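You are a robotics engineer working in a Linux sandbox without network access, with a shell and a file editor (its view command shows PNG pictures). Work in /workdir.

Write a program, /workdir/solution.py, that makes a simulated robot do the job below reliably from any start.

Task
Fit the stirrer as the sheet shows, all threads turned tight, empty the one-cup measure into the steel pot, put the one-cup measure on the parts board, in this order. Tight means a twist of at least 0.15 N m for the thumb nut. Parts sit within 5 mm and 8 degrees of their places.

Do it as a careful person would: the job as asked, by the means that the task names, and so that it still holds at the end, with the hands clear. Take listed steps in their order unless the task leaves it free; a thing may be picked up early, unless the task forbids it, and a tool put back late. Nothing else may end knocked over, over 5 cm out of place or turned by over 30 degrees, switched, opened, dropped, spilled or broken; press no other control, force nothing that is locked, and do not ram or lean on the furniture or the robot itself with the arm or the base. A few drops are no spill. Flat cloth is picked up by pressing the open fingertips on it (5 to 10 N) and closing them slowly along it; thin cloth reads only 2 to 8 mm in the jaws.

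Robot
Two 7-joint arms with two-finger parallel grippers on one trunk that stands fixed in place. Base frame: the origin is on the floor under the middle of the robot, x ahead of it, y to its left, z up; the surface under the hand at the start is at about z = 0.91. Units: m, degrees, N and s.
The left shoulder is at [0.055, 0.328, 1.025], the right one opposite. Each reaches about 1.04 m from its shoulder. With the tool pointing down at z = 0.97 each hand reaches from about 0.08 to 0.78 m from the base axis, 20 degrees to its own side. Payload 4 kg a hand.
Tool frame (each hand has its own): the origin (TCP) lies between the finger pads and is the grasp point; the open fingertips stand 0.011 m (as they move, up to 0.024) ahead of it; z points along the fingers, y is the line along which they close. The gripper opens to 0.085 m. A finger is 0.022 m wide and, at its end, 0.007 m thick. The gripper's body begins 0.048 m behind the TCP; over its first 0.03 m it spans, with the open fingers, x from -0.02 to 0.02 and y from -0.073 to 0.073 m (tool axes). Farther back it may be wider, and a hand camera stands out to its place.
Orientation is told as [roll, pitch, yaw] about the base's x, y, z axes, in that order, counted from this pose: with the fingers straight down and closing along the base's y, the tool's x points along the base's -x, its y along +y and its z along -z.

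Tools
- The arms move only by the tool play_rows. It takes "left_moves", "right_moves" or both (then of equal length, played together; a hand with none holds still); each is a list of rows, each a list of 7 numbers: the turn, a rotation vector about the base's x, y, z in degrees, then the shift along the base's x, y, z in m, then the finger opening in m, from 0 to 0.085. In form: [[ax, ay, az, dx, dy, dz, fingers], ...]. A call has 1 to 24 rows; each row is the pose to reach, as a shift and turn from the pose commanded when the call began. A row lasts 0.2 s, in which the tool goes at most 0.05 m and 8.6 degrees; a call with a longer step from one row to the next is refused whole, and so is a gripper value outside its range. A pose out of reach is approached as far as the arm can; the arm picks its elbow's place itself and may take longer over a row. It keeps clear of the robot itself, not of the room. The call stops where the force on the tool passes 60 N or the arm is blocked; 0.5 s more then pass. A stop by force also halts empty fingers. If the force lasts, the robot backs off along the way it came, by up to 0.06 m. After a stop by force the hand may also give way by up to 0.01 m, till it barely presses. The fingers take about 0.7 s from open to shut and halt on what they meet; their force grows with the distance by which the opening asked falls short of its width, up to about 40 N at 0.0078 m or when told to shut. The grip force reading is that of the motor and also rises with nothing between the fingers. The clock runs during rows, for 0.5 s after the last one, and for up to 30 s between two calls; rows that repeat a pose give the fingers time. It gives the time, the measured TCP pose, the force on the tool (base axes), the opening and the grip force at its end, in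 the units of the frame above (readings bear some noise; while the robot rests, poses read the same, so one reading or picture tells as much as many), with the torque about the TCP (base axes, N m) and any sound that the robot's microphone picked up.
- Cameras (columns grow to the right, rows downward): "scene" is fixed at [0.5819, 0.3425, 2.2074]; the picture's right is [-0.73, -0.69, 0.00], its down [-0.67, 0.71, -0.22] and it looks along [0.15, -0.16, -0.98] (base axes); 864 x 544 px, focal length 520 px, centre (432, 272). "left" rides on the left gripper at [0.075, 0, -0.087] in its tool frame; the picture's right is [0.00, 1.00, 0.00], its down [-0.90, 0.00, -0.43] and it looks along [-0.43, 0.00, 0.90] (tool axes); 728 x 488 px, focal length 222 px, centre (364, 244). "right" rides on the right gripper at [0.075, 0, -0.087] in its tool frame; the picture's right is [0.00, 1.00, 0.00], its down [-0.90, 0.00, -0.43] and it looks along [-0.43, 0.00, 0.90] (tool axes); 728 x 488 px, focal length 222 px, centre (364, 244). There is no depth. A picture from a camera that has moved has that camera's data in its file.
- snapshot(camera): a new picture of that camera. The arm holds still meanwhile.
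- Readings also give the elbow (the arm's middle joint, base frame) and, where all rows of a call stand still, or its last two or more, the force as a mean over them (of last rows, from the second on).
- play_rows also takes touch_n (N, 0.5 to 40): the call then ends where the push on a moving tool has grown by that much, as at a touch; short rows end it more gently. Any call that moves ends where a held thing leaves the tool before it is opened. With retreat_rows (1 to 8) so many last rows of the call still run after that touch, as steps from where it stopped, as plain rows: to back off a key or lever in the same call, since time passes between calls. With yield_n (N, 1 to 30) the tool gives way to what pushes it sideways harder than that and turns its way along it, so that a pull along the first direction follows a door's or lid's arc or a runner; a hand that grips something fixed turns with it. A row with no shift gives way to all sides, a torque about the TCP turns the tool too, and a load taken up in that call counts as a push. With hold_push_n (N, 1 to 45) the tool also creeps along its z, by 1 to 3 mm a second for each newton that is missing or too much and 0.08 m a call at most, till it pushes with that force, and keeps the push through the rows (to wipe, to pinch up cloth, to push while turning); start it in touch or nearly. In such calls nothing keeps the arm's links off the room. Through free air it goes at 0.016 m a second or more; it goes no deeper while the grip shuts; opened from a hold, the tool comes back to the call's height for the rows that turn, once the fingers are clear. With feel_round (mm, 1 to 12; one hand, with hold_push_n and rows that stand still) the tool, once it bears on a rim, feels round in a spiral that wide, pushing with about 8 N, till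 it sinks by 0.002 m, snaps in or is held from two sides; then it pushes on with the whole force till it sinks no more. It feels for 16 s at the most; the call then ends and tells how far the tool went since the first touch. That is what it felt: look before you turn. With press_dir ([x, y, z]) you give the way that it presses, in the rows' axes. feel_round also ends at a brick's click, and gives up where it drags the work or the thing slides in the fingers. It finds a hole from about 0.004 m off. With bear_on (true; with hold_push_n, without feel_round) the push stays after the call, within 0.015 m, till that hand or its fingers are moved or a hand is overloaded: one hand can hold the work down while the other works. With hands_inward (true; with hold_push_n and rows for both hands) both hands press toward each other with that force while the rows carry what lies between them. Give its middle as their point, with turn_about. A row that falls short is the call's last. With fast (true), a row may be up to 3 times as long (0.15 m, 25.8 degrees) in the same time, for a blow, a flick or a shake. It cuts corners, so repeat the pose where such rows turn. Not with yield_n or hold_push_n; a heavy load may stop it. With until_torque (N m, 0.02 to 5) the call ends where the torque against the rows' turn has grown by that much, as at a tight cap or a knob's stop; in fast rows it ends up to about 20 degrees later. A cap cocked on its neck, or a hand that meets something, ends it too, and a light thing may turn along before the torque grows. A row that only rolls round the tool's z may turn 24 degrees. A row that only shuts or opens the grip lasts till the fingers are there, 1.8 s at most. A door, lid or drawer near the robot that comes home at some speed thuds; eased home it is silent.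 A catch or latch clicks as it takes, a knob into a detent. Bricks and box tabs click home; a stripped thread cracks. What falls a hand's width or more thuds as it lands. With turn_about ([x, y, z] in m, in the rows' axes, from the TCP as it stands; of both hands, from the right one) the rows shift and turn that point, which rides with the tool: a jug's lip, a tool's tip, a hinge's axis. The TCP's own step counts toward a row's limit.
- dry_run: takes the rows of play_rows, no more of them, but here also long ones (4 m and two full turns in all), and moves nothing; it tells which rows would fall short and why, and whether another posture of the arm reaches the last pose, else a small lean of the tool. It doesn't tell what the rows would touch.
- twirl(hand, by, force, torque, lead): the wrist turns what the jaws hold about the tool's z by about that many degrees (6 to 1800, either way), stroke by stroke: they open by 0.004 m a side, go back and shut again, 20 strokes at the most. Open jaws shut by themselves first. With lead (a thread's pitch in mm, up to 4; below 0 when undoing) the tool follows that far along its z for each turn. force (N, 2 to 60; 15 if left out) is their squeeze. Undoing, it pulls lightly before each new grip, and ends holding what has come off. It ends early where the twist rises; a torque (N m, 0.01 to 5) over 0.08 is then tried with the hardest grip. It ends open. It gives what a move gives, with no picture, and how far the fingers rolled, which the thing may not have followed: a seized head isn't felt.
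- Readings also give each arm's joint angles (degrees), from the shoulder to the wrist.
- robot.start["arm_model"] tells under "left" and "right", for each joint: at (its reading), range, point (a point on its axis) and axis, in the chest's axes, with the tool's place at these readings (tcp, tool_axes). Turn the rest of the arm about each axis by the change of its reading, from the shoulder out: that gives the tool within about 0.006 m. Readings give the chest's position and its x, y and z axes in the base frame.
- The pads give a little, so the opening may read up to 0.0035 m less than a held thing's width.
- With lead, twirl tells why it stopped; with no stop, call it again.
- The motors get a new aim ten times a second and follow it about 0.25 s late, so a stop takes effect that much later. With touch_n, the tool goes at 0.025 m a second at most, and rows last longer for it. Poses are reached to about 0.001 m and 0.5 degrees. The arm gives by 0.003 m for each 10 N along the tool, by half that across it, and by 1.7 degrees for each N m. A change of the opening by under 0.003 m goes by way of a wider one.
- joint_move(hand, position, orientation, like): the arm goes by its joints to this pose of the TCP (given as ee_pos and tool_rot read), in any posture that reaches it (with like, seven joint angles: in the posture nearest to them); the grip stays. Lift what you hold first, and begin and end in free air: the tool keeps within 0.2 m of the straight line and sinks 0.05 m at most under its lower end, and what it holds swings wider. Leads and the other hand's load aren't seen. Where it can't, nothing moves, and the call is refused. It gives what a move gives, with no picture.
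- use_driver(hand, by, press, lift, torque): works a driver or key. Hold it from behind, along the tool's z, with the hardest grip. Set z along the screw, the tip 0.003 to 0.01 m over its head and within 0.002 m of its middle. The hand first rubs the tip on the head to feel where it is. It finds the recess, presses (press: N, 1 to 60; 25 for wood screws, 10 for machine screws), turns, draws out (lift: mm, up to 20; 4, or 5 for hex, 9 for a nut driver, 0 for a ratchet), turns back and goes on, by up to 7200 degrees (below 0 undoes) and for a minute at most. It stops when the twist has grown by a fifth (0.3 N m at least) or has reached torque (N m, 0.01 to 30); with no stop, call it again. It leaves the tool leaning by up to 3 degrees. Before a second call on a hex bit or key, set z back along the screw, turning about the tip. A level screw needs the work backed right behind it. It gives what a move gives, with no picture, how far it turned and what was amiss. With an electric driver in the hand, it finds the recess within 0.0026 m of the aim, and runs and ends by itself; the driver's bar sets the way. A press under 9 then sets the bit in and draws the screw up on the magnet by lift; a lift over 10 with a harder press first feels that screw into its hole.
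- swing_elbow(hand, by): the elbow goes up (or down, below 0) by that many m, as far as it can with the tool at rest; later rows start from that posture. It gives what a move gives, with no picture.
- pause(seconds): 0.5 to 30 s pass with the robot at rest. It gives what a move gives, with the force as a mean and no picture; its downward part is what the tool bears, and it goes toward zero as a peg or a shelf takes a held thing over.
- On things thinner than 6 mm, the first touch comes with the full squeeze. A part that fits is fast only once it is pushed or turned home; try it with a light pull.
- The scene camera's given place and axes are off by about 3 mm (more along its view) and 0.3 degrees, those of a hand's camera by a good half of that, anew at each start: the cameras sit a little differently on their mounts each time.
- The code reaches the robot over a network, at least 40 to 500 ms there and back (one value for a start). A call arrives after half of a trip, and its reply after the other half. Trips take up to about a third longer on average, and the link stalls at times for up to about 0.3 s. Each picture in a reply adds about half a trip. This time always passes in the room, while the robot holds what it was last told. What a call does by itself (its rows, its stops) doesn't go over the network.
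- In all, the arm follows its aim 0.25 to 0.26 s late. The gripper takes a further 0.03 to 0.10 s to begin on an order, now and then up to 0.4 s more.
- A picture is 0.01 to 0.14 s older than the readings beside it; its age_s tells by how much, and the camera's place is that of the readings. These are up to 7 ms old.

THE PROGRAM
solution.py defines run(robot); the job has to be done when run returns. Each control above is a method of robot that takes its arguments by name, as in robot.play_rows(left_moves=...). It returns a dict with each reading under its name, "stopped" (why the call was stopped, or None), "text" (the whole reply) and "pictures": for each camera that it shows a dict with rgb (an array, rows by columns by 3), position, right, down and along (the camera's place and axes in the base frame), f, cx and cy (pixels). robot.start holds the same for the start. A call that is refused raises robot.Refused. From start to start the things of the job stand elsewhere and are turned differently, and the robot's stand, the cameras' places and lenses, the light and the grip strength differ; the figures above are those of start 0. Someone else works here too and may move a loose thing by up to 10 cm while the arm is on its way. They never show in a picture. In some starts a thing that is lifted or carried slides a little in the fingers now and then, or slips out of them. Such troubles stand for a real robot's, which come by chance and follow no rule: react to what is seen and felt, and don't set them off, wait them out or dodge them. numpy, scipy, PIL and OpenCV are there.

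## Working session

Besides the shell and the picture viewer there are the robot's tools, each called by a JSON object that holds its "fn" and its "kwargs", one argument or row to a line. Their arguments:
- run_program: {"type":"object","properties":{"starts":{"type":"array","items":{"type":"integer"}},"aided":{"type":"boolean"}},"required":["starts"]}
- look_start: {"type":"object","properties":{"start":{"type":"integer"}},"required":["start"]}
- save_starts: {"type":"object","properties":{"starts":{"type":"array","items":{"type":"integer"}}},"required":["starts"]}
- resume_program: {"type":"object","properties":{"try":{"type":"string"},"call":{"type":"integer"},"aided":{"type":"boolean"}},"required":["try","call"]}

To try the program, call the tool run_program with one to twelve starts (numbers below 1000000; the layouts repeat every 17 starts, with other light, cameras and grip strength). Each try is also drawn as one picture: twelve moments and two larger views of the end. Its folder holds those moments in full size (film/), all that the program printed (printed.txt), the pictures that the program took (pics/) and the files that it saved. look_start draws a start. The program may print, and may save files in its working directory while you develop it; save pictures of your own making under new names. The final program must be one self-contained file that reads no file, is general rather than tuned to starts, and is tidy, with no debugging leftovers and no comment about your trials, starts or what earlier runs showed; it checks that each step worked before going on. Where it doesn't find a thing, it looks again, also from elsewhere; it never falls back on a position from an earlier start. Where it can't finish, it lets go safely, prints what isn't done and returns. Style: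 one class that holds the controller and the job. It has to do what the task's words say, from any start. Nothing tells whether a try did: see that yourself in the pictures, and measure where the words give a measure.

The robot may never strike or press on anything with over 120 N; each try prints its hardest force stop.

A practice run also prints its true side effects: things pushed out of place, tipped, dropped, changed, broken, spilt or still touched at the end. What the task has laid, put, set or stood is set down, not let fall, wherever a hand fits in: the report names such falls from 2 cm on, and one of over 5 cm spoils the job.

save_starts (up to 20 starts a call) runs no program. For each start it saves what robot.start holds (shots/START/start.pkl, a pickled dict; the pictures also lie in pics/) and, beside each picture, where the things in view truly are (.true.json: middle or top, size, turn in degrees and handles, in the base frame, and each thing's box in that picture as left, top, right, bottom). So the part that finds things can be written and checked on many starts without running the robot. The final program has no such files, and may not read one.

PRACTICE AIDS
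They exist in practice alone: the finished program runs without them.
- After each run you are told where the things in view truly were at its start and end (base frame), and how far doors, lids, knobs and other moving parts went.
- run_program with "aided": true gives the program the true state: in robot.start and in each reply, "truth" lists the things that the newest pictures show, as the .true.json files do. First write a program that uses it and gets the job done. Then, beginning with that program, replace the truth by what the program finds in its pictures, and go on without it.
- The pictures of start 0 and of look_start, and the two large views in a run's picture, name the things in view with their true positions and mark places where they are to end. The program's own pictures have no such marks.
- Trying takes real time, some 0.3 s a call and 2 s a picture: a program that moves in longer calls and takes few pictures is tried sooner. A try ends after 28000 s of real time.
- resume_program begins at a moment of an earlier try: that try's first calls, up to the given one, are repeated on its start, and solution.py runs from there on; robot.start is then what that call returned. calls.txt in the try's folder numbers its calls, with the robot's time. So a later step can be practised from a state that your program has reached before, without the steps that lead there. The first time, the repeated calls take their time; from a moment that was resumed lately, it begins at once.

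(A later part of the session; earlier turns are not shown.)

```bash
        station, tilt = vec(0.55, -0.05, COUNTER + 0.29), np.degrees(np.arccos(-self.held[2][2, 2]))
        self.travel(station, lean(0, tilt), station[2])
        self.measure_held(self.look(), None, (0, 0, 0))
        self.move((station + vec(-0.02, -0.15, -0.05), lean(50, 58)), hand="right")
        directions, offsets = [], []
        for azimuth in (0, -70):
            self.move((station, lean(azimuth, tilt)))
            view, (here, tool) = self.look("right"), self.pose()
            top, down = here + tool @ self.held[1], -tool @ self.held[2][:, 2]
            side = np.cross(top - view["at"], down)
            side /= length(side)
            depth, across = np.arange(0.03, STEM - 0.004, 0.001), np.arange(-0.035, 0.035, 0.0002)
            rgb, _ = self.sample(view, top + depth[:, None, None] * down + across[:, None] * side)
            left, right = (rgb - np.roll(rgb, k, 1) for k in (14, -14))
            ridge = np.minimum(np.sqrt(np.maximum((left * right).mean(2), 0)) - 0.25 * abs(left - right).mean(2), 30)
            score, tip = max((ridge[np.arange(len(depth)), np.round(175 + (a + (b - a) * depth / STEM) / 0.0002).astype(int)].mean(), b)
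                             for a in np.arange(-0.001, 0.0011, 0.0005) for b in np.arange(-0.03, 0.03, 0.0001))
            self.note("stem", top + STEM * down + tip * side, tool, score, tip * 1e3)
            directions.append(self.held[2].T @ tool.T @ side)
            offsets.append(tip)
        self.move(RIGHT_PARK, hand="right")
        x, y = np.linalg.solve(np.array(directions)[:, :2], offsets)
        self.held = *self.held[:2], self.held[2] @ turn(np.degrees([y / STEM, -x / STEM, 0]))

    def fit_thermometer(self):
        self.find_hole()
        azimuth = self.outward(self.hole) - 5
        tilt = self.tilt_for(at_height(self.hole, BRIDGE_TOP + STEM + 0.03), azimuth, 46)
        self.pick("thermometer", lambda *_: lean(-55, tilt), 0.08)
        self.measure_stem()
        angle = azimuth + 55
        tip = self.held[1] - STEM * self.held[2][:, 2]
        beside = at_height(self.hole + 0.2 * heading(self.handle + 225), BRIDGE_TOP + STEM + 0.06)
        self.travel(*self.holding_at(beside, angle), beside[2])
        self.move(self.holding_at(self.hole + (STEM + 0.02) * UP, angle))
        self.settle(*self.holding_at(self.hole + (STEM + 0.005) * UP, angle), tip)
        if self.lower(0.018, 2.0):
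            raise RuntimeError("the thermometer missed its hole")
        self.lower(self.held_place()[2] - DIAL_TOP - 0.008, 4.0, 0.005) or self.lower(0.018)
        if abs(self.held_place()[2] - DIAL_TOP) > 0.005:
            raise RuntimeError("the thermometer did not go all the way in")
        self.fingers(0.055)
        self.rise(0.06)

    def take_cup(self):
        """Grips the cup's handle from its end, having turned the cup on the spot if the arm cannot come from there."""
        seen = self.seek("cup", vec(0.48, 0.28, 0), 0.25)
        for _ in range(3):
            place, angle = seen
            fitting = [a for a in range(-90, 61, 5) if self.stretch(*self.grip_pose("cup", place, a + 180, lean(a, 55))) > SHORTEST]
            twist = min((wrap(a + 180 - angle) for a in fitting), key=abs)
            if abs(twist) < 8:
                self.grasp("cup", seen, lambda _, angle: lean(angle + 180, 55))
                return
            azimuth = wrap(angle + twist / 2, 180) - twist / 2
            place, angle = self.grasp("cup", seen, lambda _, angle: lean(azimuth + wrap(angle - azimuth, 180), 0))
            steps = np.linspace(0, twist, int(abs(twist) / 5) + 2)[1:]
            self.follow([self.holding_at(place, angle + a) for a in steps])
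            self.let_go(0.07)
            seen = place, angle + twist
        raise RuntimeError("the cup's handle cannot be reached")

    def pouring(self, roll):
        """The tool's pose that has the cup's lip just over the open half of the pot."""
        _, offset, turned = self.held
        side = 90 + wrap(self.handle + 90, 180)
        tool = lean(side - 81, np.interp(roll, [0, 90, 160], [55, 72, 85])) @ yaw(roll)
        axis = tool @ turned[:, 2]
        low = -UP - 0.15 * max(1 - roll / 60, 0) * heading(side)
        low -= axis * (axis @ low)
        lip = at_height(self.pot + 0.072 * heading(side), RIM + np.interp(roll, [0, 50, 75], [0.08, 0.044, 0.024]))
        return lip - CUP_RADIUS * low / length(low) - tool @ offset, tool

    def empty_cup(self):
        self.take_cup()
        self.rise(0.02)
        place, tool = self.pouring(0)
        self.travel(place + 0.02 * UP, tool, place[2] + 0.02)
        view = self.look()
        self.measure_held(view)
        self.check_pot(view)
        self.move(self.pouring(0))
        self.follow([self.pouring(roll) for roll in np.r_[np.arange(5, 60, 5), np.arange(60, 146, 2), [145] * 4]])
        self.look()
        self.follow([self.pouring(roll) for roll in np.linspace(145, 0, 23)[1:]])

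    def put_cup(self):
        middle, angle = self.board
        along = heading(wrap(angle - 90, 180) + 90)
        place = at_height(middle + 0.05 * along, BOARD_TOP + CUP_HEIGHT)
        self.travel(*self.holding_at(place + 0.02 * UP, bearing(along) + 25), RIM + 0.1)
        self.measure_held(self.look())
        self.move(self.holding_at(place + 0.012 * UP, bearing(along) + 25))
        if not self.lower(0.03):
            raise RuntimeError("the cup does not stand on the board")
        self.let_go(0.1)
        self.look()

    def run(self):
        for step in (self.prepare, self.fit_paddle, self.fit_bridge, self.fit_crank, self.fit_nut, self.tighten_nut,
                     self.align_stirrer, self.fit_thermometer, self.empty_cup, self.put_cup):
            step()


def run(robot):
    StirrerJob(robot).run()
E
cat > h2.py <<'E'


import pickle, json, traceback
np.set_printoptions(precision=4,suppress=True,linewidth=250)
TRUE={'pot':'steel pot','board':'parts board','paddle':'stirring paddle','shaft':'stirring paddle','hex':'stirring paddle','stud':'stirring paddle','bridge':'stirrer bridge','hole':'stirrer bridge','crank':'crank arm','nut':'thumb nut','thermometer':'milk thermometer','stem':'milk thermometer','cup':'one-cup measure','handle':'steel pot'}
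class Dev(StirrerJob):
    def __init__(s,robot):
        s.f=open('log.txt','w'); s.n=0; s.T={}; s.k=0
        super().__init__(robot); s.upd(robot.start)
    def upd(s,o):
        for t in o.get('truth',[]):
            if 'centre' in t: s.T[t['name']]=dict(t,n=s.n)
    def log(s,*a): print(*a,file=s.f,flush=True)
    def state(s): return {k:v for k,v in s.__dict__.items() if k not in('robot','now','f','T','lastpic')}
    def call(s,name,**k):
        o=super().call(name,**k); s.n+=1; s.upd(o)
        h='right' if ('right_moves' in k and 'left_moves' not in k) or k.get('hand')=='right' else 'left'
        if name not in('snapshot','dry_run'):
            extra=[l for l in o['text'].split('\n') if not l.startswith(('left_','right_','chest','t:','left joints','right joints'))]
            p,R=s.pose(h); import inspect
            who='<'.join(f.function for f in inspect.stack()[2:6] if f.function not in('run','<module>','attempt','wrapped','_run_code','run_path','_run_module_code'))
            s.log(' #%d'%s.n,who,h[0] if h=='right' else '','t%.0f'%o['t'],p,'az%.1f tl%.1f'%(azimuth_of(R),np.degrees(np.arccos(-R[2,2]))),'F',o[h+'_ft_force'],'T',o[h+'_wrist_torque'][2],'w',o[h+'_gripper_width'],*[e.replace("(left hand): ","").replace("the force on the tool changed by as much as was asked; the commanded pose now lies on the row's line, as far along as the tool got","TOUCH").replace("the torque grew by the amount asked; the commanded pose is now the measured one","TORQUE")[:260] for e in extra])
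        else: s.lastpic=o
        return o
    def look(s,camera='left'):
        v=super().look(camera); o=s.lastpic; s.k+=1; name='p%03d'%s.n
        d={k:x for k,x in {**s.now,**o}.items() if k!='pictures'}; d['pic']=o['pictures'][camera]; d['camera']=camera; d['state']=s.state()
        pickle.dump(d,open(name+'.pkl','wb')); s.log(' #%d'%s.n,'PIC',camera); return v
    def true(s,name):
        t=s.T.get(TRUE[name])
        if not t: return ''
        c=vec(*t['centre']); y=t['yaw']; f,top=t['foot_top_z']
        c=c+{'pot':-.0945,'handle':-.0945,'cup':-.0435,'crank':.0227,'hole':.08}.get(name,0)*heading(y)
        return 'TRUE %s y%.0f tl%d z%.3f-%.3f%s'%(c[:2].round(4),y,t['tilt'],f,top,'' if t['n']==s.n else ' (old)')
    def note(s,name,place,axes,score,share):
        s.log('   >',name,place,'y%.1f tl%.1f'%(bearing(axes[:,0]),np.degrees(np.arccos(np.clip(axes[2,2],-1,1)))),'sc%.2f sh%.2f'%(score,share),s.true(name.split()[-1]))
for _n in 'prepare fit_paddle fit_bridge fit_crank fit_nut tighten_nut align_stirrer fit_thermometer empty_cup put_cup'.split():
    def _w(n):
        def wrapped(s):
            s.log('==',n,'from call',s.n); pickle.dump(s.state(),open('state_%s_%d.pkl'%(n,s.n),'wb'))
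            try: return getattr(StirrerJob,n)(s)
            except Exception as e:
                s.log('!!',n,repr(e)); raise
            finally: s.log('   truth:',*['\n      '+k+' '+s.true(k) for k in('pot','paddle','bridge','crank','nut','thermometer','cup') if s.T and n in('tighten_nut','align_stirrer','put_cup')])
        return wrapped
    setattr(Dev,_n,_w(_n))
def run(robot):
    s=Dev(robot)
    try: s.run()
    except RuntimeError as e:
        print('FAILED',e); s.look()
E
cat > mk2.sh <<'E'
#!/bin/bash
cat /workdir/dev/job.py /workdir/dev/h2.py $1 > /workdir/solution.py
E
chmod +x mk2.sh
cat > d2.py <<'E'
import pickle,glob,types,json,time
from job import *
from dv import tile
np.set_printoptions(precision=4,suppress=True,linewidth=200)
class Off(StirrerJob):
    def note(s,name,place,axes,score,share): print('   >',name,place,'y%.1f tl%.1f'%(bearing(axes[:,0]),np.degrees(np.arccos(np.clip(axes[2,2],-1,1)))),'sc%.2f sh%.2f'%(score,share))
def ld(f,cam='left'):
    f=sorted(glob.glob('/workdir/runs/'+f+('' if f.endswith('pkl') else '.pkl')))[-1]
    d=pickle.load(open(f,'rb')); c=Off(types.SimpleNamespace(start=d))
    if 'state' in d: c.__dict__.update(d['state'])
    else: c.mount['left']=(MOUNT_AT+[.0004,-.0002,-.0025],turn([-.02,0,.06])@MOUNT_AXES)
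    v=c.view(d['pic'],d.get('camera',cam)); v['d']=d; return c,v
def draw(c,v,E,sc=4,pad=15,box=None,gamma=0.8):
    uv=c.project(v,E[:,:3]); x0,y0=np.maximum(uv.min(0)-pad,0).astype(int); x1,y1=(uv.max(0)+pad).astype(int)
    if box: x0,y0,x1,y1=box
    im=cv2.resize((255*(v['rgb'][y0:y1,x0:x1,::-1]/255)**gamma).astype(np.uint8),None,fx=sc,fy=sc,interpolation=cv2.INTER_CUBIC)
    for u in uv: cv2.circle(im,tuple(np.round((u-[x0,y0]+.5)*sc-.5).astype(int)),1,(0,255,0),-1)
    return im
E
cat > t1.py <<'E'
from d2 import *
print(abs(lean(30,40)-yaw(30)@turn([0,-40,0])@yaw(180)@FINGERS_DOWN).max())
for f in('003_start0/over1','003_start0/over2','003_start0/over3','003_start0/over4'):
    try: c,v=ld(f)
    except Exception as e: print(e); continue
    print(f,v['at'],azimuth_of(v['tool']),np.degrees(np.arccos(-v['tool'][2,2])))
    for n,a,r in[('pot',(.7,.2),.3),('board',(.48,-.1),.25),('cup',(.48,.28),.25)]+[(n,(.51,-.135),.3) for n in('paddle','bridge','crank','nut','thermometer')]:
        t=time.time(); c.find(n,v,vec(*a,SHAPES[n][2]),r); print('      t%.1f'%(time.time()-t),end='')
c,v=ld('007_start0/p003_cal'); c.mount['left']=(MOUNT_AT,MOUNT_AXES); c.look=lambda h:c.view(v['d']['pic'],h); print(c.calibrate('left'),c.mount['left'][0]-MOUNT_AT,turn_of(c.mount['left'][1]@MOUNT_AXES.T))
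E
python3 t1.py
```

```text
3.3306690738754696e-16
'left_gripper_width'
'left_gripper_width'
'left_gripper_width'
'left_gripper_width'
True [ 0.0004 -0.0002 -0.0025] [-0.0161  0.0021  0.0668]
```

```bash
cd /workdir; ls; ls dev; ls runs | tail -5; wc -l dev/job.py; cat dev/job.py
```

```text
dev
pics
runs
shots
solution.py
start0
ba.py
cal0.npy
cal2.npy
cal3.npy
core.py
d2.py
dv.py
e1.py
e10.py
e11.py
e12.py
e13.py
e14.py
e15.py
e16.py
e17.py
e18.py
e19.py
e2.py
e20.py
e21.py
e22.py
e3.py
e4.py
e5.py
e6.py
e7.py
e8.py
e9.py
f1.py
f2.py
f3.py
f4.py
f5.py
f6.py
f7.py
gcal.py
grip.npy
h2.py
harness.py
job.py
k1.py
k2.py
lib.py
m1.py
mk.sh
mk2.sh
t1.py
v.py
023_start0
024_start0
025_start0
026_start0
027_start0
818 dev/job.py
"""Fits a pot stirrer, empties a measuring cup into the pot and puts the cup on the parts board.

The left arm does the work and the right one lends its camera. Things are found by matching their
outlines in the pictures, are measured again in the fingers and are set down by touch.
A pose is a place and a matrix of axes in the base frame; lengths are in m, angles in degrees.
"""
import cv2
import numpy as np
from scipy.spatial.transform import Rotation


def vec(*values):
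    return np.array(values, float)


def length(v):
    return float(np.linalg.norm(v))


def turn(rotvec):
    return Rotation.from_rotvec(np.array(rotvec, float), degrees=True).as_matrix()


def turn_of(matrix):
    return Rotation.from_matrix(matrix).as_rotvec(degrees=True)


def yaw(angle):
    return turn([0, 0, angle])


def heading(angle):
    return yaw(angle)[:, 0]


def bearing(v):
    return float(np.degrees(np.arctan2(v[1], v[0])))


def wrap(angle, period=360.0):
    return (angle + period / 2) % period - period / 2


def at_height(place, z):
    return vec(place[0], place[1], z)


def lean(azimuth, tilt):
    """Tool axes with the fingers leaning by tilt toward azimuth and the camera on top."""
    return yaw(azimuth) @ turn([0, 180 - tilt, 0]) @ yaw(180)


def azimuth_of(tool):
    return wrap(bearing(tool[:, 1]) + 90)


# An outline has one row a point: place, counter-clockwise tangent, shade of the inside, depth of the side below.
DARK, BRIGHT, ANY = 1, -1, 0


def ring(radius, z=0.0, shade=ANY, depth=0.0, x=0.0, n=36, gap=0.0):
    a = np.radians(np.linspace(gap, 360 - gap, 2 * n + 1)[1::2])
    return np.c_[x + radius * np.cos(a), radius * np.sin(a), 0 * a + z, -np.sin(a), np.cos(a), 0 * a, 0 * a + shade, 0 * a + depth]


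def line(a, b, shade=ANY, depth=0.0, n=10):
    a, b = vec(*a), vec(*b)
    return np.c_[np.linspace(a, b, n), np.tile([*(b - a) / length(b - a), shade, depth], (n, 1))]


def sides(a, b, *more):
    """The line from a to b and its mirror image about the x axis."""
    return np.r_[line(a, b, *more), line(vec(1, -1, 1) * b, vec(1, -1, 1) * a, *more)]


def placed(outline, place, axes):
    return np.c_[outline[:, :3] @ axes.T + place, outline[:, 3:6] @ axes.T, outline[:, 6:]]


def repeated(outline, times):
    return np.concatenate([placed(outline, np.zeros(3), yaw(360 * k / times)) for k in range(times)])


def hexagon(across, z=0.0):
    return repeated(line([across / 2, -across / 6, z], [across / 2, across / 6, z], n=3), 6)


UP = vec(0, 0, 1)
OPEN = 0.085
FINGERS_DOWN = np.diag([-1.0, 1.0, -1.0])
SHOULDER, WRIST_TO_TCP, LONGEST, SHORTEST = vec(0.055, 0.328, 1.025), 0.3095, 0.705, 0.30
RIGHT_PARK = vec(0.42, -0.64, 1.18), lean(-15, 45)

# A hand camera in its tool frame: its place, and its right, down and along as columns.
MOUNT_AT = vec(0.075, 0, -0.0874)
MOUNT_AXES = np.array([[0, -0.90276, -0.43016], [1, 0, 0], [0, -0.43016, 0.90276]])
# Edges of one half of the open gripper as its camera sees them (tool frame, from and to).
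GRIPPER_EDGES = 1e-3 * np.array([
    [11.05, -47.88, 6.81, 11.08, -42.20, 6.70], [8.99, -40.66, 6.21, -9.02, -42.66, 10.54],
    [-11.04, -42.75, 8.31, -11.01, -42.63, -25.04], [19.38, -29.13, -49.72, 19.37, -19.97, -60.38],
    [17.40, -13.04, -53.12, 17.37, -7.29, -53.11], [16.91, -6.22, -53.03, 16.96, -1.75, -54.27],
    [13.47, -68.55, -67.46, 13.43, -71.66, -43.46], [19.60, -26.61, -70.00, 19.94, -36.78, -58.01],
    [6.21, -67.10, -32.76, 6.20, -61.87, -30.83]])

# Heights of the work: the counter and board, and the pot with the stirrer's parts seated.
COUNTER = 0.91
BOARD_TOP = COUNTER + 0.008
POT_FLOOR, RIM, BRIDGE_TOP, SHAFT_TOP = COUNTER + vec(0.023, 0.136, 0.146, 0.152)
CRANK_TOP, STUD_TOP, NUT_TOP, DIAL_TOP = COUNTER + vec(0.161, 0.171, 0.177, 0.166)
# Lengths of the parts: the crank from hole to knob, the bridge between its holes, the thermometer, the cup.
CRANK_ARM, HOLE_SPACING, STEM, CUP_RADIUS, CUP_HEIGHT = 0.0455, 0.08, 0.123, 0.0388, 0.052

# For each thing: its outline, the turn after which that looks the same (0: any), and the height of its origin.
SHAPES = {
    "pot": (ring(0.1045, n=72), 0, RIM),
    "pot handle": (sides([0.16, -0.01, -0.01], [0.28, -0.01, 0.012], ANY, 0, 16), 360, RIM),
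    "board": (repeated(np.r_[line([-0.19, -0.105, 0], [0.19, -0.105, 0], n=20),
                             line([0.2, -0.09, 0], [0.2, 0.09, 0], n=12)], 2), 180, BOARD_TOP),
    "paddle": (repeated(np.r_[sides([0.018, -0.002, 0.01], [0.082, -0.002, 0.01], BRIGHT, 0.01, 7),
                              line([0.087, -0.0005, 0.01], [0.087, 0.0005, 0.01], BRIGHT, n=2)], 4), 90, BOARD_TOP),
    "shaft": (ring(0.0057, shade=BRIGHT, n=24), 0, SHAFT_TOP),
    "hex": (hexagon(0.008, 0.006), 60, SHAFT_TOP),
    "bridge": (repeated(np.r_[line([-0.105, -0.0169, 0], [0.105, -0.0169, 0], DARK, 0.01, 22),
                              line([0.1174, -0.009, 0], [0.1174, 0.009, 0], DARK, n=5)], 2), 180, BOARD_TOP + 0.026),
    "crank": (np.r_[sides([-0.0515, -0.0116, 0], [-0.0175, -0.0102, 0], ANY, 0.006, 10), ring(0.0113, 0.031, n=20),
                    placed(hexagon(0.0089), vec(-CRANK_ARM, 0, 0), np.eye(3))], 360, BOARD_TOP + 0.008),
    "nut": (ring(0.0125, shade=DARK, depth=0.014), 0, BOARD_TOP + 0.016),
    "stud": (ring(0.0027, n=12), 0, STUD_TOP),
    "thermometer": (np.r_[ring(0.0182, n=36), ring(0.0015, 0.0, DARK, n=12)], 0, BOARD_TOP + STEM),
    "cup": (np.r_[ring(CUP_RADIUS, n=40, gap=25), sides([0.05, -0.0074, -0.002], [0.11, -0.0093, -0.002], ANY, 0, 10),
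                  line([0.126, -0.002, -0.002], [0.126, 0.002, -0.002], n=3)], 360, COUNTER + CUP_HEIGHT),
}
# For each grip: the point aimed at (thing's frame), how far that lies ahead of the TCP, opening before, width held.
GRIPS = {
    "paddle": (vec(0, 0, 0.102), 0.0, 0.05, 0.0125),
    "bridge": (vec(0, 0, 0.009), 0.0, 0.06, 0.034),
    "crank": (vec(0, 0, 0.030), 0.0078, 0.045, 0.0225),
    "nut": (vec(0, 0, 0.0075), 0.0093, 0.045, 0.0255),
    "thermometer": (vec(0, 0, 0.002), 0.0112, 0.06, 0.038),
    "cup": (vec(0.068, 0, 0), 0.0, 0.045, 0.018),
}


class StirrerJob:
    def __init__(self, robot):
        self.robot = robot
        self.now = robot.start
        self.opening = {"left": OPEN, "right": OPEN}
        self.mount = {hand: (MOUNT_AT, MOUNT_AXES) for hand in self.opening}
        self.held = None  # name, place and axes in the tool frame
        self.pot = self.handle = self.board = self.shaft = self.hex = self.hole = None

    # ---------------------------------------------------------------- arms

    def call(self, name, **args):
        reply = getattr(self.robot, name)(**args)
        if "left_ee_pos" in reply:
            self.now = reply
        return reply

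    def pose(self, hand="left"):
        axes = Rotation.from_euler("xyz", self.now[hand + "_tool_rot"], degrees=True).as_matrix() @ FINGERS_DOWN
        return vec(*self.now[hand + "_ee_pos"]), axes

    def follow(self, poses, hand="left", **options):
        """Plays poses (place, axes and, if it changes, the opening), one a row. Tells why it stopped, if it did."""
        place, axes = self.pose(hand)
        for first in range(0, len(poses), 24):
            rows = []
            for pose in poses[first:first + 24]:
                self.opening[hand] = pose[2] if len(pose) > 2 else self.opening[hand]
                rows.append([float(v) for v in (*turn_of(pose[1] @ axes.T), *(pose[0] - place), self.opening[hand])])
            stopped = self.call("play_rows", **{hand + "_moves": rows}, **options)["stopped"]
            if self.held and self.now["left_gripper_width"] < GRIPS[self.held[0]][3] / 2:
                name, self.held = self.held[0], None
                raise RuntimeError(f"the {name} left the fingers")
            if stopped:
                return stopped
            place, axes = pose[:2]
        return None

    @staticmethod
    def path(start, end, step=0.035, swing=7.0):
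        """Eased poses from start to end; the hand never swings round through pointing at the robot."""
        around = azimuth_of(end[1]) - azimuth_of(start[1])
        spin = turn_of(yaw(-around) @ end[1] @ start[1].T)
        n = int(np.ceil(max(length(end[0] - start[0]) / step, length(spin + around * UP) / swing, 1)))
        speed = np.ones(n) if n < 3 else np.r_[0.35, 0.7, np.ones(n - 2), 0.7, 0.35]
        return [(start[0] + k * (end[0] - start[0]), yaw(k * around) @ turn(k * spin) @ start[1])
                for k in np.cumsum(speed) / speed.sum()]

    def move(self, *stops, hand="left", step=0.035):
        """Goes through free air by way of these poses."""
        poses = [self.pose(hand)]
        for stop in stops:
            poses += self.path(poses[-1], stop, step)
        stopped = self.follow(poses[1:] + poses[-1:], hand)
        if stopped or length(self.pose(hand)[0] - stops[-1][0]) > 0.01:
            raise RuntimeError(f"the {hand} hand did not get where it should ({stopped or 'out of reach'})")

    def travel(self, place, axes, over=COUNTER + 0.25):
        """Goes up, across at that height or more, and down."""
        here, tool = self.pose()
        up, down = at_height(here, max(here[2], over)), at_height(place, max(place[2], over))
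        self.move((up, tool), (down, axes), (place, axes), step=0.025 if self.held else 0.04)

    def settle(self, place, axes, point=np.zeros(3)):
        """Brings a point that rides with the tool exactly to where this pose has it, each time from above."""
        self.move((place, axes))
        for _ in range(4):
            here, tool = self.pose()
            miss = place + axes @ point - here - tool @ point
            if length(miss[:2]) < 0.0004 and abs(miss[2]) < 0.001:
                break
            self.follow([(here + miss + 0.003 * UP, tool)] * 2 + [(here + miss, tool)] * 3)

    def lower(self, depth, force=3.0, step=0.001):
        """Goes straight down by depth at the most. Tells whether it touched something."""
        here, tool = self.pose()
        drops = np.linspace(0, depth, int(np.ceil(depth / step)) + 1)[1:]
        return bool(self.follow([(here - drop * UP, tool) for drop in drops], touch_n=force))

    def rise(self, by):
        here, tool = self.pose()
        self.move((here + by * UP, tool), step=0.015)

    def fingers(self, opening):
        if opening:
            self.held = None
        self.follow([(*self.pose(), opening)])
        return self.now["left_gripper_width"]

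    def change_posture(self, hand, place, axes, like):
        angles = Rotation.from_matrix(axes @ FINGERS_DOWN).as_euler("xyz", degrees=True)
        self.call("joint_move", hand=hand, position=place.tolist(), orientation=angles.tolist(), like=like)

    @staticmethod
    def stretch(place, axes):
        return length(place - WRIST_TO_TCP * axes[:, 2] - SHOULDER)

    def tilt_for(self, place, azimuth, least=40):
        """The steepest lean of the tool with which the left arm reaches this place."""
        return next((tilt for tilt in range(least, 60, 2) if self.stretch(place, lean(azimuth, tilt)) < LONGEST), 60)

    def outward(self, place):
        return bearing(place - SHOULDER)

    # ---------------------------------------------------------------- pictures

    def view(self, picture, camera):
        axes = Rotation.from_matrix(np.stack([picture["right"], picture["down"], picture["along"]], 1)).as_matrix()
        view = {"at": vec(*picture["position"]), "axes": axes, "f": picture["f"],
                "centre": vec(picture["cx"], picture["cy"]), "rgb": np.asarray(picture["rgb"], np.float32)[..., :3]}
        view["free"] = np.ones(view["rgb"].shape[:2], np.uint8)
        if camera in self.mount:
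            tool = Rotation.from_matrix(axes @ MOUNT_AXES.T).as_matrix()
            tcp = view["at"] - tool @ MOUNT_AT
            view.update(tcp=tcp, tool=tool, at=tcp + tool @ self.mount[camera][0], axes=tool @ self.mount[camera][1])
            self.hide_gripper(view, self.now[camera + "_gripper_width"])
        return view

    def hide_gripper(self, view, width):
        def box(x, ys, zs):
            return [(a, b, c) for a in (-x, x) for b in ys for c in zs]

        tip = np.interp(width, [0.025, 0.04, 0.06, 0.078, 0.085], [0.025, 0.023, 0.0195, 0.0145, 0.012])
        pad = width / 2 - 0.0005
        for part in (box(0.0115, (pad, pad + 0.009), (tip, tip - 0.04)) + box(0.0115, (pad + 0.016,), (tip - 0.028,)),
                     box(0.018, (pad + 0.003, pad + 0.021), (tip - 0.045, tip - 0.05))
                     + box(0.021, (0.016, 0.043 + 0.4 * width), (-0.07,)),
                     box(0.021, (0, 0.03), (-0.052, -0.08))):
            for side in (1, -1):
                corners = self.project(view, view["tcp"] + np.array(part) * [1, side, 1] @ view["tool"].T)
                cv2.fillConvexPoly(view["free"], cv2.convexHull(np.round(corners).astype(np.int32)), 0)

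    def look(self, camera="left"):
        return self.view(self.call("snapshot", camera=camera)["pictures"][camera], camera)

    @staticmethod
    def project(view, points):
        local = (points - view["at"]) @ view["axes"]
        return local[..., :2] / np.maximum(local[..., 2:], 1e-3) * view["f"] + view["centre"] - 0.5

    def sample(self, view, points):
        """The picture's colours at a grid of points, and which of them are in plain view."""
        at = self.project(view, points).astype(np.float32)
        return (cv2.remap(view["rgb"], at, None, cv2.INTER_LINEAR, borderMode=cv2.BORDER_REPLICATE),
                cv2.remap(view["free"], at, None, cv2.INTER_NEAREST))

    @staticmethod
    def grid(centre, cells, cell):
        x, y = np.meshgrid(*2 * [cell * np.arange(-cells, cells + 1)], indexing="ij")
        return centre + np.dstack([x, y, 0 * x])

    def edge_field(self, view, points):
        """Over a level grid: the edges' direction (doubled, and toward the bright side), and what is in view."""
        rgb, free = self.sample(view, points)
        light = cv2.GaussianBlur(np.log(rgb + 25), None, 1.0)
        dx, dy = np.gradient(light, axis=(0, 1))
        power = (dx * dx + dy * dy).mean(2) + 0.02 ** 2
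        field = [(dx * dx - dy * dy).mean(2) / power, (2 * dx * dy).mean(2) / power,
                 dx.mean(2) / np.sqrt(power), dy.mean(2) / np.sqrt(power), 0 * power + 1]
        return np.dstack(field).astype(np.float32) * cv2.erode(free, np.ones((3, 3)))[..., None]

    def search(self, view, name, around, reach, angles=None):
        """The place within reach and the angle at which a thing's outline matches best, and that match (0 to 1)."""
< truncated lines 369-592 >
...4, 0, 78, 0, 68, 0])
        for hand in ("left", "right"):
            self.calibrate(hand)
        self.pot = self.seek("pot", vec(0.7, 0.2, 0), 0.3)[0]
        self.move(self.above_pot(COUNTER + 0.29))
        view = self.look()
        self.check_pot(view)
        if not self.find_handle(view):
            raise RuntimeError("the pot's handle is not to be seen")
        self.board = self.seek("board", vec(0.48, -0.1, 0), 0.25)

    def fit_paddle(self):
        def tool_for(place, angle):
            azimuth = np.clip(self.outward(self.pot) - wrap(self.handle - angle, 90), -70, 10)
            return lean(azimuth, self.tilt_for(at_height(self.pot, RIM + 0.15), self.outward(self.pot)))

        _, angle = self.pick("paddle", tool_for)
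        angle += wrap(self.handle - angle, 90)
        self.travel(*self.holding_at(at_height(self.pot, RIM + 0.045), angle), RIM + 0.15)
        for _ in range(3):
            view = self.look()
            self.measure_held(view, ring(0.0057, SHAFT_TOP - POT_FLOOR, BRIGHT, n=24))
            steady = self.check_pot(view)
            self.move(self.holding_at(at_height(self.pot, RIM + 0.045), angle))
            if steady:
                break
        self.lower(RIM + 0.03 - POT_FLOOR, 5.0, 0.005) or self.lower(0.025)
        if abs(self.held_place()[2] - POT_FLOOR) > 0.008:
            raise RuntimeError("the paddle did not reach the pot's floor")
        self.let_go(0.07)
        self.shaft = at_height(self.pot, SHAFT_TOP)
        self.find_shaft("shaft", SHAFT_TOP + 0.04)

    def fit_bridge(self):
        goal = wrap(self.handle + 90, 180)
        tilt = self.tilt_for(at_height(self.pot, RIM + 0.1), goal)
        _, angle = self.pick("bridge", lambda _, angle: lean(wrap(angle + 60, 180) - 60, tilt))
        goal += angle - (wrap(angle + 60, 180) - 60)
        holes = ring(0.0076, n=16)
        self.travel(*self.holding_at(at_height(self.shaft, RIM + 0.085), goal), RIM + 0.1)
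        for _ in range(3):
            view = self.look()
            self.measure_held(view, holes, (1, 1, 2))
            steady = self.check_pot(view)
            self.move(self.holding_at(at_height(self.shaft, STUD_TOP + 0.025), goal))
            if steady:
                break
        self.settle(*self.holding_at(at_height(self.shaft, STUD_TOP + 0.015), goal), self.held[1])
        self.lower(0.05)
        if BRIDGE_TOP + 0.005 < self.held_place()[2] < STUD_TOP + 0.003:
            self.follow([self.pose()] * 8, feel_round=3, hold_push_n=10, press_dir=[0, 0, -1])
        if abs(self.held_place()[2] - BRIDGE_TOP) > 0.005:
            raise RuntimeError("the bridge did not go down over the shaft")
        self.let_go()
        view = self.find_shaft("shaft", SHAFT_TOP + 0.03)
        _, angle, score = self.search(view, "hex", self.shaft, 0.0, np.arange(0, 60, 3))
        _, axes, share = self.fit(view, SHAPES["hex"][0], self.shaft, yaw(angle), vec(0.0003, 0.0003, 0), vec(0, 0, 4), (2, 1.5))
        self.note("hex", self.shaft, axes, score, share)
        self.hex = self.handle + wrap(bearing(axes[:, 0]) - self.handle, 60)

    def fit_crank(self):
        def knob(z):
            return at_height(self.shaft + CRANK_ARM * heading(self.hex), z)

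        tilt = self.tilt_for(knob(RIM + 0.11), self.hex + 90)
        self.pick("crank", lambda _, angle: lean(angle + 90, tilt))
        self.travel(*self.holding_at(knob(RIM + 0.07), self.hex), RIM + 0.11)
        for _ in range(3):
            view = self.look()
            self.measure_held(view, None, (2, 2, 2))
            steady = self.check_pot(view)
            self.move(self.holding_at(knob(STUD_TOP + 0.02), self.hex))
            if steady:
                break
        hole = self.held[1] - CRANK_ARM * self.held[2][:, 0]
        self.settle(*self.holding_at(knob(STUD_TOP + 0.012), self.hex), hole)
        self.lower(0.03)
        if abs(self.held_place()[2] - CRANK_TOP) > 0.004:
            raise RuntimeError("the crank did not go down over the hex")
        self.let_go(0.035)
        self.find_shaft("stud", STUD_TOP + 0.055)

    def nut_pose(self, azimuth, tilt, top=NUT_TOP):
        return self.grip_pose("nut", at_height(self.shaft, top), 0.0, lean(azimuth, tilt))

    def stroke_range(self):
        """The tool's tilt and the azimuths between which the hand turns the nut."""
        middle = self.outward(self.shaft)
        tilt = self.tilt_for(at_height(self.shaft, NUT_TOP + 0.02), middle + 36)
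        return tilt, middle + 36, middle - 36

    def turned(self, by, rate):
        """Poses that turn the tool about the shaft."""
        here, tool = self.pose()
        return [(self.shaft + yaw(a) @ (here - self.shaft), yaw(a) @ tool)
                for a in np.linspace(0, by, int(np.ceil(abs(by) / rate)) + 1)[1:]]

    def fit_nut(self):
        tilt, first, last = self.stroke_range()
        self.pick("nut", lambda *_: lean(-70, tilt))
        angle = first + 70
        self.travel(*self.holding_at(at_height(self.shaft, STUD_TOP + 0.06), angle), RIM + 0.11)
        for _ in range(3):
            view = self.look()
            steady = self.check_pot(view)
            self.move(self.holding_at(at_height(self.shaft, STUD_TOP + 0.03), angle))
            if steady:
                break
        self.settle(*self.holding_at(at_height(self.shaft, STUD_TOP + 0.02), angle), self.held[1])
        self.lower(0.015)
        if self.held_place()[2] > NUT_TOP + 0.008:
            raise RuntimeError("the nut did not go on to the stud")
        self.follow([self.pose()] * 3 + self.turned(last - first, 8.0), hold_push_n=8, press_dir=[0, 0, -1])
        self.fingers(0.036)

    def tighten_nut(self):
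        tilt, first, last = self.stroke_range()
        self.move(self.nut_pose(first, tilt))
        for _ in range(50):
            here, tool = self.pose()
            poses = [(here, tool, 0.0)] * 2 + self.turned(last - first, 8.2)
            poses += [(*poses[-1], 0.036)] + [self.nut_pose(a, tilt) for a in np.linspace(last, first, 11)[1:]]
            if self.follow(poses, until_torque=0.13, hold_push_n=12, press_dir=[0, 0, -1]):
                break
        else:
            raise RuntimeError("the nut does not come to its seat")
        for start in (first, first - 15, first - 7):
            self.fingers(0.036)
            self.move(self.nut_pose(start, tilt, NUT_TOP + 0.002))
            self.fingers(0.0)
            self.follow([(self.pose()[0] - drop * UP, self.pose()[1]) for drop in (0.006, 0.013, 0.013)])
            if self.follow(self.turned(-48, 2.0), until_torque=0.27):
                break
        else:
            raise RuntimeError("the nut does not get tight")
        self.fingers(0.036)
        self.rise(0.05)

    def align_stirrer(self):
        """Turns and slides the whole stirrer by its nut till it stands as the sheet shows."""
        tilt = self.stroke_range()[0]
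        for _ in range(3):
            self.opening["left"] = OPEN
            self.move(self.above_pot(RIM + 0.11))
            view = self.look()
            self.check_pot(view)
            bridge = self.find("bridge", view, at_height(self.shaft, BRIDGE_TOP), 0.012, 0.0)
            crank = self.find("crank", view, at_height(self.shaft, CRANK_TOP), 0.07, 0.0)
            if not (bridge and crank):
                raise RuntimeError("the stirrer is not to be seen")
            self.shaft = at_height(crank[0] - CRANK_ARM * heading(crank[1]), SHAFT_TOP)
            self.bridge = bridge
            twist, shift = wrap(self.handle - crank[1]), at_height(self.pot - self.shaft, 0)
            if abs(twist) < 3 and length(shift) < 0.002:
                return
            twist = np.clip(twist, -60, 60)
            place, tool = self.nut_pose(self.outward(self.shaft) - twist / 2, tilt)
            self.opening["left"] = 0.045
            self.move((place + 0.03 * UP, tool), (place, tool))
            self.fingers(0.0)
            poses = self.turned(twist, 3.0) + self.turned(twist, 3.0)[-1:] * 3
            self.follow([(p + shift * (k + 1) / len(poses), a) for k, (p, a) in enumerate(poses)])
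            self.shaft = self.shaft + shift
            self.fingers(0.045)
            self.rise(0.04)

    def find_hole(self):
        """Finds the bridge's small hole, at whichever end it is."""
        guess = at_height(self.shaft + HOLE_SPACING * heading(wrap(self.handle + 90, 180)), BRIDGE_TOP)
        place = at_height(guess, RIM + 0.095)
        azimuth = self.outward(place)
        self.opening["left"] = OPEN
        self.travel(place, lean(azimuth, self.tilt_for(place, azimuth)), RIM + 0.1)
        view = self.look()
        seen = self.find("bridge", view, at_height(self.shaft, BRIDGE_TOP), 0.012, 0.0)
        if not seen:
            raise RuntimeError("the bridge is not to be seen")
        guess = seen[0] + HOLE_SPACING * heading(wrap(seen[1], 180))
        self.hole, axes, share = self.fit(view, ring(0.0027, n=16), guess, np.eye(3), vec(0.0005, 0.0005, 0), 0.0, (2, 1.5))
        self.note("hole", self.hole, axes, length(self.hole - guess) * 1e3, share)

    def measure_stem(self):
        """Shows the thermometer to the right camera from two sides and finds where its tip is."""
        station, tilt = vec(0.55, -0.05, COUNTER + 0.29), np.degrees(np.arccos(-self.held[2][2, 2]))
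        self.travel(station, lean(0, tilt), station[2])
        self.measure_held(self.look(), None, (0, 0, 0))
        self.move((station + vec(-0.02, -0.15, -0.05), lean(50, 58)), hand="right")
        directions, offsets = [], []
        for azimuth in (0, -70):
            self.move((station, lean(azimuth, tilt)))
            view, (here, tool) = self.look("right"), self.pose()
            top, down = here + tool @ self.held[1], -tool @ self.held[2][:, 2]
            side = np.cross(top - view["at"], down)
            side /= length(side)
            depth, across = np.arange(0.03, STEM - 0.004, 0.001), np.arange(-0.035, 0.035, 0.0002)
            rgb, _ = self.sample(view, top + depth[:, None, None] * down + across[:, None] * side)
            left, right = (rgb - np.roll(rgb, k, 1) for k in (14, -14))
            ridge = np.minimum(np.sqrt(np.maximum((left * right).mean(2), 0)) - 0.25 * abs(left - right).mean(2), 30)
            score, tip = max((ridge[np.arange(len(depth)), np.round(175 + (a + (b - a) * depth / STEM) / 0.0002).astype(int)].mean(), b)
                             for a in np.arange(-0.001, 0.0011, 0.0005) for b in np.arange(-0.03, 0.03, 0.0001))
            self.note("stem", top + STEM * down + tip * side, tool, score, tip * 1e3)
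            directions.append(self.held[2].T @ tool.T @ side)
            offsets.append(tip)
        self.move(RIGHT_PARK, hand="right")
        x, y = np.linalg.solve(np.array(directions)[:, :2], offsets)
        self.held = *self.held[:2], self.held[2] @ turn(np.degrees([y / STEM, -x / STEM, 0]))

    def fit_thermometer(self):
        self.find_hole()
        azimuth = self.outward(self.hole) - 5
        tilt = self.tilt_for(at_height(self.hole, BRIDGE_TOP + STEM + 0.03), azimuth, 46)
        self.pick("thermometer", lambda *_: lean(-55, tilt), 0.08)
        self.measure_stem()
        angle = azimuth + 55
        tip = self.held[1] - STEM * self.held[2][:, 2]
        beside = at_height(self.hole + 0.2 * heading(self.handle + 225), BRIDGE_TOP + STEM + 0.06)
        self.travel(*self.holding_at(beside, angle), beside[2])
        self.move(self.holding_at(self.hole + (STEM + 0.02) * UP, angle))
        self.settle(*self.holding_at(self.hole + (STEM + 0.005) * UP, angle), tip)
        if self.lower(0.018, 2.0):
            raise RuntimeError("the thermometer missed its hole")
        self.lower(self.held_place()[2] - DIAL_TOP - 0.008, 4.0, 0.005) or self.lower(0.018)
        if abs(self.held_place()[2] - DIAL_TOP) > 0.005:
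            raise RuntimeError("the thermometer did not go all the way in")
        self.fingers(0.055)
        self.rise(0.06)

    def take_cup(self):
        """Grips the cup's handle from its end, having turned the cup on the spot if the arm cannot come from there."""
        seen = self.seek("cup", vec(0.48, 0.28, 0), 0.25)
        for _ in range(3):
            place, angle = seen
            fitting = [a for a in range(-90, 61, 5) if self.stretch(*self.grip_pose("cup", place, a + 180, lean(a, 55))) > SHORTEST]
            twist = min((wrap(a + 180 - angle) for a in fitting), key=abs)
            if abs(twist) < 8:
                self.grasp("cup", seen, lambda _, angle: lean(angle + 180, 55))
                return
            azimuth = wrap(angle + twist / 2, 180) - twist / 2
            place, angle = self.grasp("cup", seen, lambda _, angle: lean(azimuth + wrap(angle - azimuth, 180), 0))
            steps = np.linspace(0, twist, int(abs(twist) / 5) + 2)[1:]
            self.follow([self.holding_at(place, angle + a) for a in steps])
            self.let_go(0.07)
            seen = place, angle + twist
        raise RuntimeError("the cup's handle cannot be reached")

    def pouring(self, roll):
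        """The tool's pose that has the cup's lip just over the open half of the pot."""
        _, offset, turned = self.held
        side = 90 + wrap(self.handle + 90, 180)
        tool = lean(side - 81, np.interp(roll, [0, 90, 160], [55, 72, 85])) @ yaw(roll)
        axis = tool @ turned[:, 2]
        low = -UP - 0.15 * max(1 - roll / 60, 0) * heading(side)
        low -= axis * (axis @ low)
        lip = at_height(self.pot + 0.072 * heading(side), RIM + np.interp(roll, [0, 50, 75], [0.08, 0.044, 0.024]))
        return lip - CUP_RADIUS * low / length(low) - tool @ offset, tool

    def empty_cup(self):
        self.take_cup()
        self.rise(0.02)
        place, tool = self.pouring(0)
        self.travel(place + 0.02 * UP, tool, place[2] + 0.02)
        view = self.look()
        self.measure_held(view)
        self.check_pot(view)
        self.move(self.pouring(0))
        self.follow([self.pouring(roll) for roll in np.r_[np.arange(5, 60, 5), np.arange(60, 146, 2), [145] * 4]])
        self.look()
        self.follow([self.pouring(roll) for roll in np.linspace(145, 0, 23)[1:]])

    def put_cup(self):
        middle, angle = self.board
        along = heading(wrap(angle - 90, 180) + 90)
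        place = at_height(middle + 0.05 * along, BOARD_TOP + CUP_HEIGHT)
        self.travel(*self.holding_at(place + 0.02 * UP, bearing(along) + 25), RIM + 0.1)
        self.measure_held(self.look())
        self.move(self.holding_at(place + 0.012 * UP, bearing(along) + 25))
        if not self.lower(0.03):
            raise RuntimeError("the cup does not stand on the board")
        self.let_go(0.1)
        self.look()

    def run(self):
        for step in (self.prepare, self.fit_paddle, self.fit_bridge, self.fit_crank, self.fit_nut, self.tighten_nut,
                     self.align_stirrer, self.fit_thermometer, self.empty_cup, self.put_cup):
            step()


def run(robot):
    StirrerJob(robot).run()
```

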